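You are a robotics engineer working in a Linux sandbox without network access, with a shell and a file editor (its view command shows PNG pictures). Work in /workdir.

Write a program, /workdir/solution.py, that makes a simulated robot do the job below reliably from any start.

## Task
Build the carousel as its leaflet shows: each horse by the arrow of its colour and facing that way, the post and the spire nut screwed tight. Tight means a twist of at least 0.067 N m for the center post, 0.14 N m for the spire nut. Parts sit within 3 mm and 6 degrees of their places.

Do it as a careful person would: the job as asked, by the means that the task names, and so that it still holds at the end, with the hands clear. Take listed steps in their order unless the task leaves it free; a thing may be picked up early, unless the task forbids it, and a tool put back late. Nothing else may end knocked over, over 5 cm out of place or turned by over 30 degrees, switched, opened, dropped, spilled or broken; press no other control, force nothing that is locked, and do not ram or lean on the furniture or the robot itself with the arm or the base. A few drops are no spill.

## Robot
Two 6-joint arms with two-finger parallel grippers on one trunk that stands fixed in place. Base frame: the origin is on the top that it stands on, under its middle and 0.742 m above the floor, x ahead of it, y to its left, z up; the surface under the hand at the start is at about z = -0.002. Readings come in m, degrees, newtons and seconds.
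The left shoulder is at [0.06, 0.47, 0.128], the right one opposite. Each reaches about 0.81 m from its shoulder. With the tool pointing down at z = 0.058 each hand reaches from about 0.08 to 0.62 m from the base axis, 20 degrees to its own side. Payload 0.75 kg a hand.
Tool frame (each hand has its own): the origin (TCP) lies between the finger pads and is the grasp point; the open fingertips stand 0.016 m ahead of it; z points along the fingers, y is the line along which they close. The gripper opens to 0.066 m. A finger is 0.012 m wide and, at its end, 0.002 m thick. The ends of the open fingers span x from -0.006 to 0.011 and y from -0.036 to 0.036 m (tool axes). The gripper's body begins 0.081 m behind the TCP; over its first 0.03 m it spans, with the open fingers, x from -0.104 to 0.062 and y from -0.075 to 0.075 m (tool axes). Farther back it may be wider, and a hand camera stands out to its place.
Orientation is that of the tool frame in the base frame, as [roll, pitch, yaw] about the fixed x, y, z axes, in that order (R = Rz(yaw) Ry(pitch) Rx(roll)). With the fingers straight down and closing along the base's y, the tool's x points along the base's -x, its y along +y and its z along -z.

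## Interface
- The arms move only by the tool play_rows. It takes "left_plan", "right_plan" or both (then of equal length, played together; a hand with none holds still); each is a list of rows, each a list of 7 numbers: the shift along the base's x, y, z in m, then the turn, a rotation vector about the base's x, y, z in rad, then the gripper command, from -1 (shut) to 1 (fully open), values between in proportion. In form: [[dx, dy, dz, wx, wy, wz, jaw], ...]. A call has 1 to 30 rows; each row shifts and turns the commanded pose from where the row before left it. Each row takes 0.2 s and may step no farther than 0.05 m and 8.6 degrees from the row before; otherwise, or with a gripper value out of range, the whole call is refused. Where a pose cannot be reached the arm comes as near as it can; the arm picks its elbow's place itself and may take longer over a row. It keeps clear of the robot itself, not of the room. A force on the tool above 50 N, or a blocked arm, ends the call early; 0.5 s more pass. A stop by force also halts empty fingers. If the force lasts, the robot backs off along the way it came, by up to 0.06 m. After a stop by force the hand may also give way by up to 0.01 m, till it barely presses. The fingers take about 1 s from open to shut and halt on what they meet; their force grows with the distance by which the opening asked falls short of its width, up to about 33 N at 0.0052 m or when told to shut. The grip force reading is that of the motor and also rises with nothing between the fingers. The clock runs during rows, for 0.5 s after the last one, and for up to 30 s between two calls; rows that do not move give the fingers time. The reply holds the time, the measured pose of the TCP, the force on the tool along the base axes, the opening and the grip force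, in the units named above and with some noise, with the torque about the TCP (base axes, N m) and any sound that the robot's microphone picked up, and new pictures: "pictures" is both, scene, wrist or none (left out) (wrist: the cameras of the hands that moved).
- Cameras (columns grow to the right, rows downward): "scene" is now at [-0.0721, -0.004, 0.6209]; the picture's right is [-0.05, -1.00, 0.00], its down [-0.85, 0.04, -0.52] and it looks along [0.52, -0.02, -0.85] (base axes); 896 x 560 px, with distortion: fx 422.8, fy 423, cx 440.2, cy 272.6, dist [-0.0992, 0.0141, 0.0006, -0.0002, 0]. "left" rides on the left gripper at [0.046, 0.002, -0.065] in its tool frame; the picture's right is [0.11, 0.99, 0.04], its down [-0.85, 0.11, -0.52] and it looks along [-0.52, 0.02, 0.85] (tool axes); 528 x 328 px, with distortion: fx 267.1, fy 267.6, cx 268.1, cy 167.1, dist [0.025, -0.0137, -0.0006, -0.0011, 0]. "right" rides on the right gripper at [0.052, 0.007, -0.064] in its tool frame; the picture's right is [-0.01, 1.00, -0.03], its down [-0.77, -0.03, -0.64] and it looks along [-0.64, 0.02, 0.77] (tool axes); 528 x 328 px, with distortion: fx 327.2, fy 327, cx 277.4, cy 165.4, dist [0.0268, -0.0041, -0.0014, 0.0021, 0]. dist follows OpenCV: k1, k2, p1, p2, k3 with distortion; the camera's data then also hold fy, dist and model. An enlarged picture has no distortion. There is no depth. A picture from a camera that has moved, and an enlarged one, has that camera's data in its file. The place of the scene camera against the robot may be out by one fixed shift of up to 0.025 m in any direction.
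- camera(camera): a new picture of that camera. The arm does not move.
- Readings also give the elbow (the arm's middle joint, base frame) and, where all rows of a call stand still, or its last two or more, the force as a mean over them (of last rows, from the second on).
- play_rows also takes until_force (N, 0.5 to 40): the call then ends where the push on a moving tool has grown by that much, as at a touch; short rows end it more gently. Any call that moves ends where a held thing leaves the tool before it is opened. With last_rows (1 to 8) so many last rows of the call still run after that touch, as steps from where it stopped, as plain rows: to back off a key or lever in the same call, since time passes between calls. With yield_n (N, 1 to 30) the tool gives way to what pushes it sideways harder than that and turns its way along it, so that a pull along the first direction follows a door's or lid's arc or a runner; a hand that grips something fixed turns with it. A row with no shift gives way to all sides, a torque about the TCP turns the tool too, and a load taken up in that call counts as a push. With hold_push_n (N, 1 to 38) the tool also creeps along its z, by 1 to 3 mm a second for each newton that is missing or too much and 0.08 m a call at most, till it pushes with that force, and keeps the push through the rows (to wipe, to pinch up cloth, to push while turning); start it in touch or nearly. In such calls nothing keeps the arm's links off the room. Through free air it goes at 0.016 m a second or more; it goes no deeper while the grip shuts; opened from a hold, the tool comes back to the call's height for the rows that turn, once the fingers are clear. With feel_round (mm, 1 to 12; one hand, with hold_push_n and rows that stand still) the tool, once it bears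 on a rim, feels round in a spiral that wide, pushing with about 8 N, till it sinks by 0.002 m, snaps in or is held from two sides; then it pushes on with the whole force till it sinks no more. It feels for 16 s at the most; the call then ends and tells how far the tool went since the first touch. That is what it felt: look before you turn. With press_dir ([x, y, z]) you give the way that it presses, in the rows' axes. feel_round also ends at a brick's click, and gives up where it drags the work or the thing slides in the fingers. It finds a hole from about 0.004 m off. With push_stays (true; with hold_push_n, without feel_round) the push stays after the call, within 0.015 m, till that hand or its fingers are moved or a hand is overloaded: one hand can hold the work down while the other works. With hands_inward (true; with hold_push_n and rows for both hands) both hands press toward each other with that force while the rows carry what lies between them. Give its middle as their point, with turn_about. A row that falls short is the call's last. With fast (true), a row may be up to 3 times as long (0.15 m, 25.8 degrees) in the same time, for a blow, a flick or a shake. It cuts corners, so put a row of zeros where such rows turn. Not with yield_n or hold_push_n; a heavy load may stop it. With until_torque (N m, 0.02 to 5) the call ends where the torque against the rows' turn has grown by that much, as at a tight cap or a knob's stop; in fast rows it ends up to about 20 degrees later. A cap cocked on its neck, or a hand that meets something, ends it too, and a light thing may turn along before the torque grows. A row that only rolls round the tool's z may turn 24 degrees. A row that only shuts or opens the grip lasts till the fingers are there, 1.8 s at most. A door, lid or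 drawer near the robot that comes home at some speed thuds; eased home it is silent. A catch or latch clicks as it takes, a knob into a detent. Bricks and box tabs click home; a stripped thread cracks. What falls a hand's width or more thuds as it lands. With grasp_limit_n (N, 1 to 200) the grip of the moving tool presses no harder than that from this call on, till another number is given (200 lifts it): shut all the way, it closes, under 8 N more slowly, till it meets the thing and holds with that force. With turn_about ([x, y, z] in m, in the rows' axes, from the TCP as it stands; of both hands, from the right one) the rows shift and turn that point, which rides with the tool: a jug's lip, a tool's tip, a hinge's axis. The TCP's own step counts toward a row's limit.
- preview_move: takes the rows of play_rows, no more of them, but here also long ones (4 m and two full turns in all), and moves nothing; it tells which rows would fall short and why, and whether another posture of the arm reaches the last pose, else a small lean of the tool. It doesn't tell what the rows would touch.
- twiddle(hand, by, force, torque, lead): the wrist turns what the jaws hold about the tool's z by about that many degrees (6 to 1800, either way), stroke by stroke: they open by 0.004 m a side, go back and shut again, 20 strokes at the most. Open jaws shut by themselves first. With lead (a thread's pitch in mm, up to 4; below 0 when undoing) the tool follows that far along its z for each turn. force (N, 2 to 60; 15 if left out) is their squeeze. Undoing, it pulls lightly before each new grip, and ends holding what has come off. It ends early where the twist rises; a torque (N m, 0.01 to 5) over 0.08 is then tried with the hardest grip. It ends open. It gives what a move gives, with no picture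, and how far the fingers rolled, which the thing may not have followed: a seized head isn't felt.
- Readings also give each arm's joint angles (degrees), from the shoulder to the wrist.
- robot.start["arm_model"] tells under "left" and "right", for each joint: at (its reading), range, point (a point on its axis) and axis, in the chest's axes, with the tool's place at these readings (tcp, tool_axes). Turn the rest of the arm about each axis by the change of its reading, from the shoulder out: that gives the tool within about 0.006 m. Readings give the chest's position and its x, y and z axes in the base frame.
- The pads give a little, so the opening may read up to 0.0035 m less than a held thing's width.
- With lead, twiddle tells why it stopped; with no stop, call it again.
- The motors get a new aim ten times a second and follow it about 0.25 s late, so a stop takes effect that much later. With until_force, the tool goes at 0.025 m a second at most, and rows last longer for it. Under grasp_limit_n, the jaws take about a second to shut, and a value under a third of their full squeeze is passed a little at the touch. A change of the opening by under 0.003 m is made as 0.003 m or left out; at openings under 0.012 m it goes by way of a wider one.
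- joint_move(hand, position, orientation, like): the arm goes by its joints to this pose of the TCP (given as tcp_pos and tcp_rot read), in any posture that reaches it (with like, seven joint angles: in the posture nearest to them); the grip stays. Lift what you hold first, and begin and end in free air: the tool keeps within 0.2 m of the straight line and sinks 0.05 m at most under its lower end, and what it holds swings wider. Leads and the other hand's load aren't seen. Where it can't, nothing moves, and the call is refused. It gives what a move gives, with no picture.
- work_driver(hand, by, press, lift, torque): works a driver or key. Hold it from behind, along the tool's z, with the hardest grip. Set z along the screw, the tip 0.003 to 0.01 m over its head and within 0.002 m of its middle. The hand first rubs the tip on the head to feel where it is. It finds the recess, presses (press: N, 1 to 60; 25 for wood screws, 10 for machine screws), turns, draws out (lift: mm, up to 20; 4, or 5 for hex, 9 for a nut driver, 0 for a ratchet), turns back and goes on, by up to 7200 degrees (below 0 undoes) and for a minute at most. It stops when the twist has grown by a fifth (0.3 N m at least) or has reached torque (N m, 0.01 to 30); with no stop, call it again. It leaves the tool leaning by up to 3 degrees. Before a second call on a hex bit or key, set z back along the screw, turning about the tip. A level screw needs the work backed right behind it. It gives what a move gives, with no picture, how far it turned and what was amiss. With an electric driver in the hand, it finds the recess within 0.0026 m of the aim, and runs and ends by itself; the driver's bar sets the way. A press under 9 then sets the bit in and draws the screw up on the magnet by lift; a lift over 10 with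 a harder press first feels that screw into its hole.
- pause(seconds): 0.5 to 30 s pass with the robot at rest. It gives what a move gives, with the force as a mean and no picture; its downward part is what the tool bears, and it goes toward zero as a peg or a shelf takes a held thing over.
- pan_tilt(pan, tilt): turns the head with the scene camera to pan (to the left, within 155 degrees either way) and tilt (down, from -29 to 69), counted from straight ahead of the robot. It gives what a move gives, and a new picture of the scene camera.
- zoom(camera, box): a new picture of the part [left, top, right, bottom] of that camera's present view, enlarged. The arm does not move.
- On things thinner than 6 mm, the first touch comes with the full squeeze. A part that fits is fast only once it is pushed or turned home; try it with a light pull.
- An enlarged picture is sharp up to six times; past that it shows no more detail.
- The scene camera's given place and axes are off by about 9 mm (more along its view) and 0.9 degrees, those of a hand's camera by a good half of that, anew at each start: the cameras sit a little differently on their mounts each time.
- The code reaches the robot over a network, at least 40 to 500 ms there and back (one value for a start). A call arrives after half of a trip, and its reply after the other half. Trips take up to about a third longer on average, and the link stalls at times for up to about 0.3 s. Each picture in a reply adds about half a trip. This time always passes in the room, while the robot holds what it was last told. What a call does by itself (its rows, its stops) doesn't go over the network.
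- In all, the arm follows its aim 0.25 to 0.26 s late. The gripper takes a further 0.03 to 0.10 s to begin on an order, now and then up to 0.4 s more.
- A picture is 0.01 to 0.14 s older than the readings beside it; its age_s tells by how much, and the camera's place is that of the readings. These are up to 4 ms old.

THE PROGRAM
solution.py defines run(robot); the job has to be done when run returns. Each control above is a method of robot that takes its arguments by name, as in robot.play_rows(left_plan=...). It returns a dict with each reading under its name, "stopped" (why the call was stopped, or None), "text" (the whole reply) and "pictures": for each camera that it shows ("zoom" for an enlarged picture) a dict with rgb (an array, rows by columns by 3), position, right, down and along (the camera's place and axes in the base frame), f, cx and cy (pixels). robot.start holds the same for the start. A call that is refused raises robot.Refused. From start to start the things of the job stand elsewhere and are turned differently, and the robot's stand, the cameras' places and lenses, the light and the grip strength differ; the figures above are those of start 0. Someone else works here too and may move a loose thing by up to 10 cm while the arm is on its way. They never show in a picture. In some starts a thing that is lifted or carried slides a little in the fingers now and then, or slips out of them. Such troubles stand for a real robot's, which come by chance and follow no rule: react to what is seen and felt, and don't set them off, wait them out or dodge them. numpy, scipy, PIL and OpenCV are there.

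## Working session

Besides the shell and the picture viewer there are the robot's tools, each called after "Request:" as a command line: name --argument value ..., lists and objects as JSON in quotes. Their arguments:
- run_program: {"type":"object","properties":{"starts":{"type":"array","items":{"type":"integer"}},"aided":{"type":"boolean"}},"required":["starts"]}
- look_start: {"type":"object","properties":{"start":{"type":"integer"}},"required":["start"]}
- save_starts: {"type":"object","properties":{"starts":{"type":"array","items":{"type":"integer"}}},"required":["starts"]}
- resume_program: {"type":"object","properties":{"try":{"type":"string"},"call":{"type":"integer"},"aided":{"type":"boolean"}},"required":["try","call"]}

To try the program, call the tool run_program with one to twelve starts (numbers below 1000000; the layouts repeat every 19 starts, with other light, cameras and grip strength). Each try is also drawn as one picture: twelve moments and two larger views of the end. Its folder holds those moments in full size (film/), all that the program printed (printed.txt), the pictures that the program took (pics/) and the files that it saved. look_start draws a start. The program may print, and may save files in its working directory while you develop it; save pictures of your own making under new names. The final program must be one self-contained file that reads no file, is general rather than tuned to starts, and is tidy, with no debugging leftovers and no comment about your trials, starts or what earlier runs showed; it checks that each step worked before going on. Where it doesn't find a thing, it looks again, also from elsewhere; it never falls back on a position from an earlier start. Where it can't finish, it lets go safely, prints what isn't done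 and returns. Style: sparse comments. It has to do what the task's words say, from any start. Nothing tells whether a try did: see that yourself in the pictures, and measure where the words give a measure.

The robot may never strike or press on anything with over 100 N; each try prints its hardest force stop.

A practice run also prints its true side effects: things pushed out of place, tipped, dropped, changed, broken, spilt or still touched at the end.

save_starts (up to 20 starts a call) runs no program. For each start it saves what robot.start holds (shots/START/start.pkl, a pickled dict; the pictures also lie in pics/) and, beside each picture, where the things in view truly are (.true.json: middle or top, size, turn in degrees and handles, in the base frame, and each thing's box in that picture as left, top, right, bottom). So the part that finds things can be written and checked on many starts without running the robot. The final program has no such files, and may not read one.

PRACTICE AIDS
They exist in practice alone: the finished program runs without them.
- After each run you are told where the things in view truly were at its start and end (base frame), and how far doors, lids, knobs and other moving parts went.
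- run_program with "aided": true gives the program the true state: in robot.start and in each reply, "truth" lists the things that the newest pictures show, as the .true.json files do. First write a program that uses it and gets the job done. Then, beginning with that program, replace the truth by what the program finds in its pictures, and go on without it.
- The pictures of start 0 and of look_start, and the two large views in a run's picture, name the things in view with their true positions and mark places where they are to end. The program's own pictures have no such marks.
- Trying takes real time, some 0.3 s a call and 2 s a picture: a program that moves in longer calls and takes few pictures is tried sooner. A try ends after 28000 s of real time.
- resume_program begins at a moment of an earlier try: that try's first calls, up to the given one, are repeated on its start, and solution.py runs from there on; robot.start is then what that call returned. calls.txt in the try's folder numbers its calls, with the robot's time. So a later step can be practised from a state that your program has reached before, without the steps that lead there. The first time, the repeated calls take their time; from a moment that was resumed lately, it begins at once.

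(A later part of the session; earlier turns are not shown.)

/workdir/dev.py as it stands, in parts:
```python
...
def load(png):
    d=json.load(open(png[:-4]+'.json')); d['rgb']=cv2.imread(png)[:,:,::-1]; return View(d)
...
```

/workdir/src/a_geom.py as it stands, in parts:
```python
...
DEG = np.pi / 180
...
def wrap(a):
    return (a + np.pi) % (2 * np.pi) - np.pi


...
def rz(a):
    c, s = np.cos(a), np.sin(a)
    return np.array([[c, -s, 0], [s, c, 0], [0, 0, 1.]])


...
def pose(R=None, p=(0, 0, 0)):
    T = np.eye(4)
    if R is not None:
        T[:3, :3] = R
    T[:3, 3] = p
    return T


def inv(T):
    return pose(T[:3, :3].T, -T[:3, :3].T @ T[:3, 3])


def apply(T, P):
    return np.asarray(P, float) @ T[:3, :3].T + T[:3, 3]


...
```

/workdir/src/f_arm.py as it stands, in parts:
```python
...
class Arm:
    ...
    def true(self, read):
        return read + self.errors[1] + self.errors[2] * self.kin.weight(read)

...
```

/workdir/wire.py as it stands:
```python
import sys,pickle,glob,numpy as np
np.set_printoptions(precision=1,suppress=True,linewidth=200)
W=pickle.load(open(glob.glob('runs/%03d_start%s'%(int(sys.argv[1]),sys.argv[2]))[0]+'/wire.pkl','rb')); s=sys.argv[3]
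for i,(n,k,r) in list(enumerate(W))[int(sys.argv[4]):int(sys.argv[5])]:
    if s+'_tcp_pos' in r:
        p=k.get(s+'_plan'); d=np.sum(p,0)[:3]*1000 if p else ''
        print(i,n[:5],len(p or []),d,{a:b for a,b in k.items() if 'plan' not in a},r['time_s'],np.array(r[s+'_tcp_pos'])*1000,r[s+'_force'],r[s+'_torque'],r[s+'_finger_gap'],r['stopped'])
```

View /workdir/v/a.png

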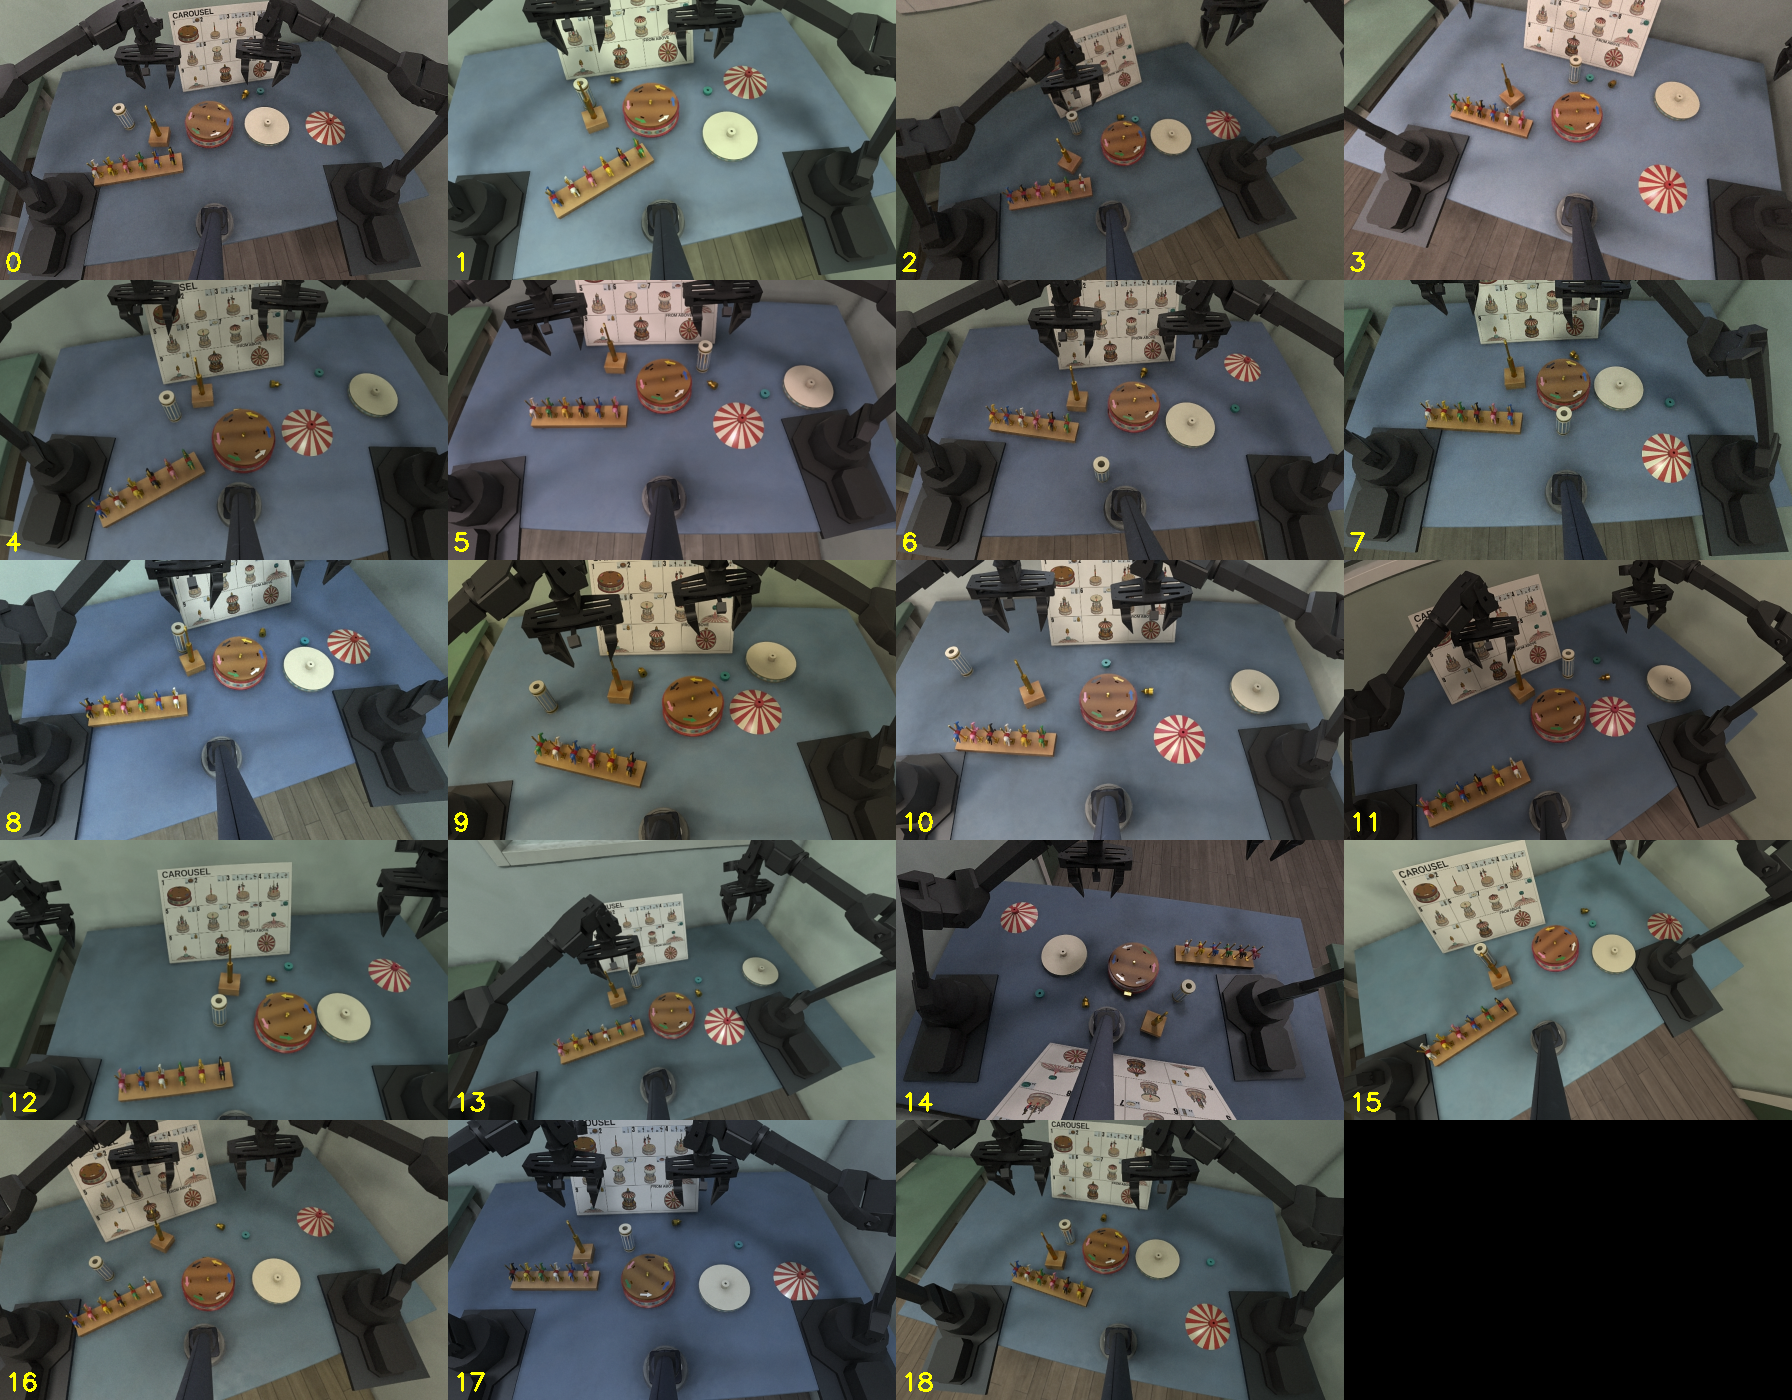

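```bash
cd /workdir && cut -c1-220 runs/026_start0/printed.txt | tail -50; python3 wire.py 26 0 left 40 70 | tail -14
```

```text
c161 settled [ -0.43  -0.09 103.26] roll -3.0 lag 0.23 bear -6.0 [0.03 0.31 0.06]
c163 turn [  0.71  -0.35 102.27] roll 117.2 lag -0.06 bear 8.6 [-0.21  0.28  0.08]
c166 back [  0.14   0.9  104.44] roll -2.8 lag -0.38 bear 0.5 [ 0.09  0.29 -0.07]
c168 grip [  0.31  -0.51 101.88] roll -2.8 lag 0.04 bear 0.8 [-0.17 -0.41  0.01]
c169 turn [  0.49  -0.38 101.41] roll 117.1 lag 0.15 bear 9.3 [-0.13  0.38  0.13]
c172 back [ -0.13   0.74 102.18] roll -2.8 lag -0.38 bear -2.2 [ 0.07  0.3  -0.06]
c173 grip [ -0.22   0.28 102.29] roll -3.0 lag -0.17 bear -2.8 [ 0.04 -0.4  -0.03]
c174 turn [-0.23 -1.09 96.75] roll 116.8 lag 0.35 bear 3.9 [0.08 0.33 0.14]
c177 back [ 0.32 -1.45 96.24] roll -3.1 lag -0.27 bear -9.7 [-0.05 -0.33 -0.03]
c180 grip [  0.61  -0.67 100.35] roll -3.0 lag -0.03 bear -1.3 [-0.11 -0.35 -0.04]
c181 turn [ 1.22  0.72 95.19] roll 116.6 lag 0.61 bear 4.3 [-0.1   0.24  0.22]
c184 back [ 0.01  0.95 95.23] roll -3.4 lag -0.34 bear -9.7 [ 0.1   0.08 -0.06]
c188 grip [ 0.14 -0.62 99.85] roll -3.4 lag -0.09 bear 2.6 [-0.05  0.28  0.05]
c189 turn [ 0.93 -0.6  94.4 ] roll 116.3 lag 0.56 bear 5.1 [-0.08 -0.06  0.18]
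c192 back [-0.43 -1.37 94.69] roll -3.7 lag -0.27 bear -9.8 [-0.01  0.09 -0.03]
c194 grip [  0.24   2.21 101.98] roll -3.6 lag 0.16 bear 0.1 [0.02 0.37 0.02]
c196 gauge [#1 0.33 0.30 n193 st5] [#2 0.88 0.83 n152 st0] [-0.09 -0.07  0.23 -0.05 -0.04 -0.  ]
c196 height 0.23 [ 1.17 -0.01  0.   -0.    0.   -1.01]
CHECKPOINT down 196
c197 press [ -0.93   2.14 101.82] roll -3.5 lag -0.03 bear 8.5 [-0.12  0.33  0.04]
c198 twist [ -0.93   1.95 101.82] roll -2.5 lag 0.95 bear 9.3 [ 0.03 -0.4   0.16]
c199 twist [ -0.8    1.37 101.88] roll -0.7 lag 1.16 bear 9.3 [ 0.   -0.42  0.22]
c200 twist [ -0.88   1.79 101.89] roll 1.1 lag 1.36 bear 6.5 [ 0.13 -0.3   0.15]
c202 gauge [#3 0.36 0.34 n207 st5] [#4 0.90 0.81 n150 st0] [ 0.    0.03 -0.01  0.    0.01 -0.  ]
c202 height 0.22 [ 1.89 -0.44  0.   -0.   -0.   -2.26]
c203 press [-1.82  2.85 98.3 ] roll 0.9 lag 0.22 bear 18.2 [-0.03  0.13 -0.01]
c204 twist [-1.77  2.98 98.11] roll 2.2 lag 0.86 bear 17.1 [0.07 0.17 0.13]
c205 twist [-1.67  3.26 97.84] roll 4.2 lag 0.91 bear 17.2 [0.03 0.22 0.14]
c206 twist [-1.48  4.03 96.94] roll 6.7 lag 0.41 bear 18.6 [-0.14  0.33  0.07]
c208 gauge [#5 0.87 0.75 n469 st137] [#6 0.89 0.81 n147 st0] [ 0.1  -0.   -0.26  0.05 -0.02  0.  ]
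c208 height -0.05 [ 2.64 -2.18  0.   -0.   -0.   -8.86]
c209 press [-2.47  5.73 95.34] roll 6.7 lag -0.02 bear 29.7 [ 0.17 -0.23 -0.02]
c210 twist [-2.51  6.12 95.33] roll 7.9 lag 0.82 bear 30.3 [-0.07 -0.4   0.09]
c211 twist [-2.18  6.85 95.32] roll 9.8 lag 0.88 bear 30.1 [-0.11 -0.71  0.19]
c212 twist [-2.31  7.36 95.74] roll 10.1 lag -0.19 bear -3.6 [-0.1  -1.29 -0.03] stops so far: 1, the hardest at 50 N stopped in row 3 (left hand): the force on the tool passed its limit at 50 N (the readings are from af
c214 gauge [#7 0.88 0.70 n453 st1] [#8 0.87 0.81 n145 st0] [ 0.03 -0.01  0.   -0.31 -0.14 -0.  ]
c214 height -0.04 [ 3.07 -3.04  0.   -0.   -0.   -9.18]
40 play_ 4 [-0. -0.  0.] {} 465.2 [324.5  12.3 168.5] [9.6, -15.0, 21.0] [0.32, 0.25, 0.16] 0.0153 None
41 play_ 4 [-0. -0.  0.] {} 466.6 [324.6  11.7 168.6] [8.2, -13.2, 19.9] [0.35, 0.24, 0.22] 0.0153 None
42 play_ 4 [-0. -0.  0.] {} 468.0 [324.5  12.1 168.6] [6.6, -9.2, 15.1] [0.18, 0.28, 0.15] 0.0153 None
45 play_ 6 [ -0.3   0.1 -16.6] {} 470.1 [324.1  12.6 165. ] [-4.0, 9.9, 15.3] [-0.1, -0.09, -0.01] 0.0139 None
46 play_ 4 [-0. -0. -0.] {} 471.6 [324.2  12.7 164.8] [2.0, -3.1, 21.2] [-0.19, -0.01, 0.13] 0.0139 None
47 play_ 4 [-0. -0. -0.] {} 472.9 [324.3  12.9 164.5] [-9.0, 17.2, 11.5] [-0.21, -0.07, 0.14] 0.0139 None
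48 play_ 4 [-0. -0. -0.] {} 474.3 [324.7  13.7 163.5] [-13.6, 23.5, 8.2] [-0.22, -0.28, 0.07] 0.0134 None
51 play_ 6 [ -0.7   2.9 -23.4] {} 476.6 [324.4  13.7 162. ] [-2.4, 4.1, 31.4] [0.11, 0.26, -0.02] 0.0125 None
52 play_ 4 [-0. -0. -0.] {} 477.9 [324.4  14.1 162. ] [-11.0, 18.8, 24.0] [0.37, 0.15, 0.09] 0.0123 None
53 play_ 4 [-0. -0. -0.] {} 479.3 [324.6  14.7 161.9] [-13.8, 24.0, 20.9] [0.66, 0.28, 0.19] 0.012 None
54 play_ 4 [-0. -0. -0.] {} 480.3 [324.5  15.2 162.3] [14.4, -24.3, 14.3] [1.17, 0.56, -0.03] 0.012 stopped in row 3 (left hand): the force on the tool passed its limit at 50 N (the readings are from after the stop); the commanded pose is now the measured one
```

```bash
cd /workdir && ls runs/026_start0 runs/026_start0/film runs/026_start0/pics; python3 - <<'E'
import pickle
W=pickle.load(open('/workdir/runs/026_start0/wire.pkl','rb'))
for i,(n,k,r) in enumerate(W):
    if 'left_finger_gap' in r: print(i,r['left_finger_gap'],r['left_finger_force'],end=' | ')
print(W[17][2]['text'])
E
```

```text
runs/026_start0:
calls.txt
down.state
film
film.png
fits
log.pkl
pics
printed.txt
solution.py
wire.pkl

runs/026_start0/film:
00_246s.png
01_259s.png
02_275s.png
03_294s.png
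04_313s.png
05_330s.png
06_371s.png
07_395s.png
08_417s.png
09_440s.png
10_464s.png
11_481s.png

runs/026_start0/pics:
197_zoom.json
197_zoom.png
239_zoom.json
239_zoom.png
240_zoom.json
240_zoom.png
246_zoom.json
246_zoom.png
247_zoom.json
247_zoom.png
252_zoom.json
252_zoom.png
253_zoom.json
253_zoom.png
258_zoom.json
258_zoom.png
259_zoom.json
259_zoom.png
0 0.026 0.2 | 1 0.026 0.1 | 2 0.026 0.0 | 3 0.026 0.1 | 4 0.0155 32.8 | 5 0.0155 32.9 | 6 0.0155 33.2 | 7 0.0255 0.1 | 8 0.0255 0.1 | 9 0.0255 0.1 | 10 0.0155 32.6 | 11 0.0155 32.5 | 12 0.0155 33.5 | 13 0.0256 0.1 | 14 0.0256 0.1 | 15 0.0155 33.4 | 16 0.0155 32.4 | 17 0.0155 33.2 | 18 0.0256 0.0 | 19 0.0256 0.1 | 20 0.0256 0.1 | 21 0.0256 0.0 | 22 0.0155 32.9 | 23 0.0155 32.9 | 24 0.0155 33.1 | 25 0.0255 0.0 | 26 0.0255 0.0 | 27 0.0255 0.1 | 28 0.0255 0.1 | 29 0.0255 0.1 | 30 0.0155 33.0 | 31 0.0153 33.3 | 32 0.0155 33.0 | 33 0.0256 0.0 | 34 0.0256 0.0 | 35 0.0256 0.1 | 36 0.0153 33.2 | 39 0.0153 33.4 | 40 0.0153 33.3 | 41 0.0153 33.2 | 42 0.0153 33.2 | 45 0.0139 32.8 | 46 0.0139 32.5 | 47 0.0139 33.7 | 48 0.0134 33.5 | 51 0.0125 32.6 | 52 0.0123 33.6 | 53 0.012 32.6 | 54 0.012 33.5 | time_s: 407.9
left_tcp_pos: [0.324, 0.0092, 0.1635]
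left_tcp_rot: [179.5, 0.5, 4.3]
left_force: [-13.4, 23.4, -0.8]
left_mean force: [-12.77, 23.53, 0.04]
left_torque: [-0.3, -0.26, -0.01]
left_finger_gap: 0.0155
left_finger_force: 33.2
left_joint angles: [60.0, 38.2, 0.0, 44.8, 0.6, 96.7, -115.7]
left_elbow: [0.176, 0.2691, 0.3272]
right_tcp_pos: [0.3319, -0.1113, 0.0848]
right_tcp_rot: [138.5, 23.0, -117.7]
right_force: [-3.4, -2.2, -1.2]
right_mean force: [-2.71, -1.5, -0.95]
right_torque: [0.02, -0.31, -0.25]
right_finger_gap: 0.0659
right_finger_force: 0.0
right_joint angles: [34.1, 24.7, 0.0, 96.0, 49.2, 72.3, -58.4]
right_elbow: [0.2081, -0.3688, 0.376]
left joints allow a turn about the tool's z of: [60.0, -290.0]
chest position: [0.0001, -0.0001, 0.1281]
chest axes: [[1.0, 0.0, 0.0], [0.0, 1.0, 0.0], [0.0, 0.0, 1.0]]
head pan, tilt: [-2.6, 58.6]
```

View /workdir/runs/026_start0/film.png

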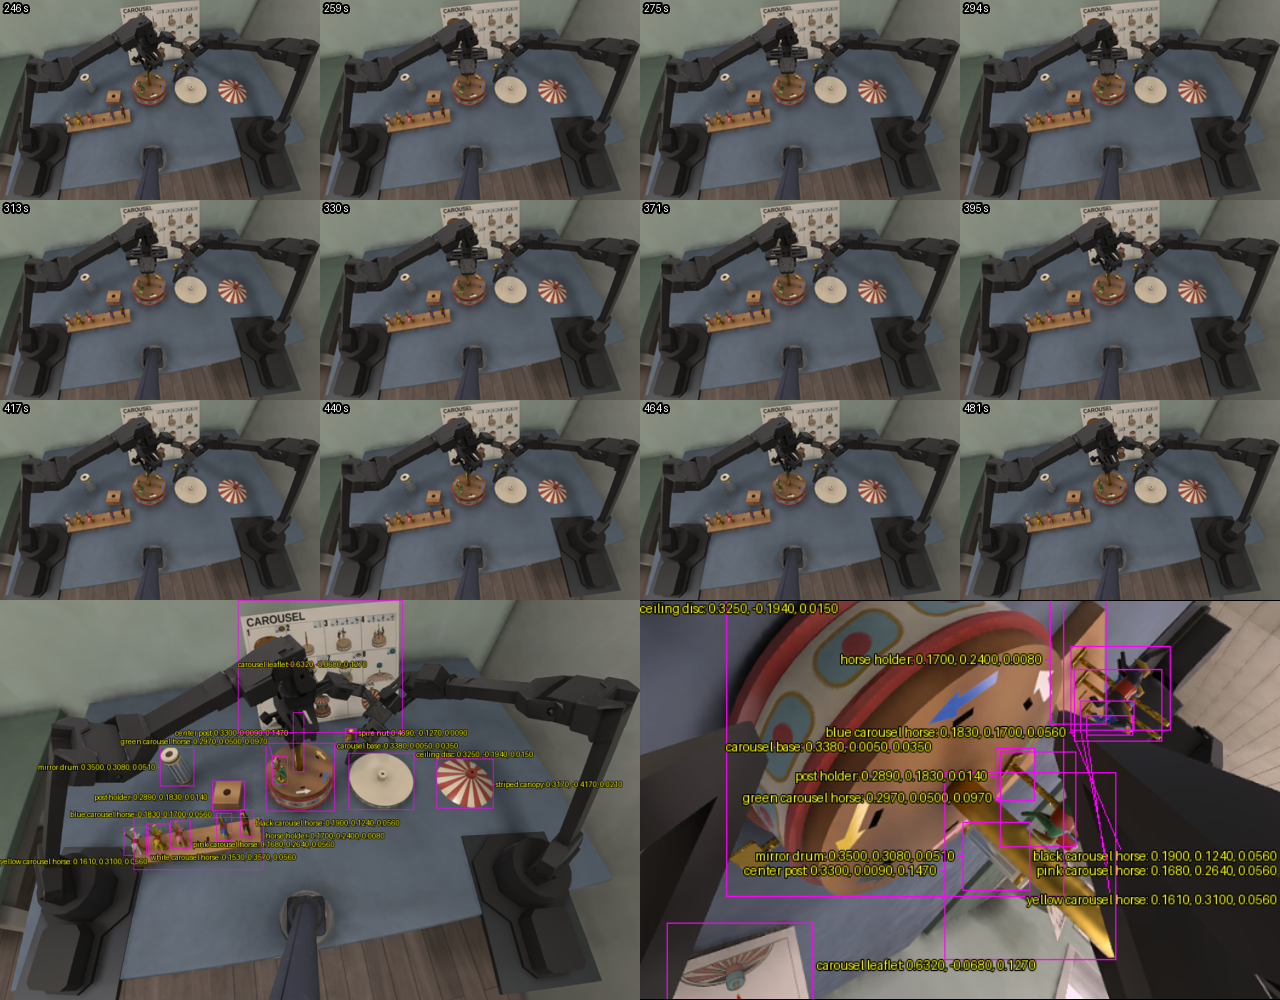

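```bash
cd /workdir
cat > t.py <<'E'
from dev import *
for n in list(range(0,19))+[19,27,33]:
    th={}
    for f in glob.glob(f'/workdir/shots/{n}/pics/*.true.json'):
        for t in json.load(open(f))['things']: th[t['name']]=t
    s=th['carousel base']['size'][0]/160; z0=th['carousel base']['foot_top_z'][0]
    o='%d s%.3f '%(n,s*1000)
    if 'carousel leaflet' in th: t=th['carousel leaflet']; o+='leaf %s tilt %s z %s '%(np.round(np.array(t['size'])/s),t.get('tilt'),np.round((np.array(t['foot_top_z'])-z0)/s))
    if 'horse holder' in th:
        t=th['horse holder']; T=pose(rz(t['yaw']*DEG),t['centre']); o+='rack %s '%np.round(np.array(t['size'])/s)
        H=sorted([(*np.round(apply(inv(T),h['centre'])/s)[:2].astype(int).tolist(),round(wrap((h['yaw']-t['yaw'])*DEG)/DEG),round((h['foot_top_z'][0]-z0)/s)) for k,h in th.items() if k.endswith('horse')]); o+=str(H[0])+str(H[-1])+str([h[2] for h in H])
    print(o)
print(th['carousel leaflet'] if 'carousel leaflet' in th else '',th['post holder'],th['center post'],th['spire nut'])
E
python3 t.py
```

```text
0 s1.025 leaf [399. 183. 252.] tilt 0 z [  0. 253.] rack [276.  61.  19.] (-115, 1, 90, 9)(115, 2, 90, 9)[90, 90, 90, 90, 90, 90]
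1 s1.031 leaf [436. 200. 275.] tilt 0 z [  0. 275.] rack [277.  62.  18.] (-115, 2, 90, 8)(116, 2, 90, 8)[90, 90, 87, 90, 95, 90]
2 s1.000 leaf [407. 187. 257.] tilt 0 z [  0. 257.] rack [276.  61.  18.] (-115, 2, 90, 8)(115, 1, 90, 8)[90, 94, 90, 90, 90, 90]
3 s0.956 leaf [448. 205. 282.] tilt 0 z [  0. 282.] rack [278.  62.  19.] (-116, 2, 90, 8)(115, 1, 90, 8)[90, 90, 90, 90, 92, 90]
4 s1.019 leaf [395. 181. 249.] tilt 0 z [  0. 249.] rack [276.  62.  19.] (-114, 1, 90, 9)(115, 2, 90, 9)[90, 90, 90, 90, 90, 90]
5 s0.994 leaf [439. 201. 277.] tilt 0 z [  0. 278.] rack [277.  61.  18.] (-115, 1, 90, 8)(115, 3, 90, 8)[90, 90, 90, 90, 87, 90]
6 s0.988 leaf [431. 197. 272.] tilt 0 z [  0. 272.] rack [276.  62.  18.] (-115, 1, 90, 8)(115, 1, 90, 8)[90, 90, 90, 85, 90, 90]
7 s0.994 leaf [417. 191. 263.] tilt 0 z [  0. 263.] rack [278.  61.  18.] (-116, 2, 90, 8)(116, 2, 90, 8)[90, 90, 90, 90, 90, 90]
8 s1.025 leaf [406. 186. 257.] tilt 0 z [  0. 256.] rack [276.  61.  19.] (-115, 2, 90, 8)(114, 2, 90, 8)[90, 90, 90, 90, 94, 90]
9 s0.994 leaf [425. 194. 268.] tilt 0 z [  0. 268.] rack [277.  61.  18.] (-115, 2, 90, 8)(115, 1, 89, 8)[90, 90, 90, 90, 90, 89]
10 s0.931 leaf [424. 194. 268.] tilt 0 z [  0. 268.] rack [278.  61.  18.] (-115, 2, 90, 9)(116, 0, 90, 9)[90, 90, 83, 90, 90, 90]
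11 s1.050 leaf [419. 192. 265.] tilt 0 z [  0. 265.] rack [277.  62.  18.] (-115, 2, 90, 9)(116, 1, 90, 9)[90, 90, 90, 90, 90, 90]
12 s1.012 
13 s1.019 leaf [390. 179. 246.] tilt 0 z [  0. 246.] rack [277.  62.  19.] (-116, 1, 84, 8)(115, 2, 90, 8)[84, 90, 90, 90, 93, 90]
14 s0.975 rack [276.  62.  18.] (-114, 1, 90, 8)(115, 2, 90, 8)[90, 90, 88, 90, 92, 90]
15 s1.019 
16 s0.925 leaf [450. 206. 284.] tilt 0 z [  0. 284.] rack [277.  62.  18.] (-115, 1, 89, 9)(115, 1, 90, 9)[89, 90, 90, 90, 90, 90]
17 s0.931 leaf [470. 216. 296.] tilt 0 z [  0. 297.] rack [277.  61.  18.] (-115, 2, 90, 9)(116, 1, 90, 9)[90, 90, 90, 90, 90, 90]
18 s0.969 leaf [419. 192. 265.] tilt 0 z [  0. 264.] rack [277.  62.  19.] (-116, 2, 90, 8)(115, 1, 90, 8)[90, 90, 90, 90, 90, 90]
19 s1.025 leaf [399. 183. 252.] tilt 0 z [  0. 253.] rack [276.  61.  19.] (-115, 1, 90, 9)(115, 2, 90, 9)[90, 90, 90, 90, 90, 90]
27 s1.025 leaf [406. 186. 257.] tilt 0 z [  0. 256.] rack [276.  61.  19.] (-115, 2, 90, 8)(115, 2, 90, 8)[90, 90, 90, 90, 94, 90]
33 s0.975 rack [276.  62.  18.] (-114, 1, 90, 8)(115, 2, 90, 8)[90, 90, 88, 90, 92, 90]
 {'name': 'post holder', 'centre': [0.005, -0.136, 0.008], 'size': [0.06, 0.06, 0.03], 'yaw': 68.0, 'tilt': 0, 'foot_top_z': [-0.007, 0.023]} {'name': 'center post', 'centre': [0.005, -0.136, 0.084], 'size': [0.016, 0.016, 0.169], 'yaw': 48.0, 'tilt': 0, 'foot_top_z': [-0.001, 0.168]} {'name': 'spire nut', 'centre': [0.076, 0.066, 0.004], 'size': [0.023, 0.023, 0.036], 'yaw': 6.0, 'tilt': 99, 'foot_top_z': [-0.011, 0.018]}
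```

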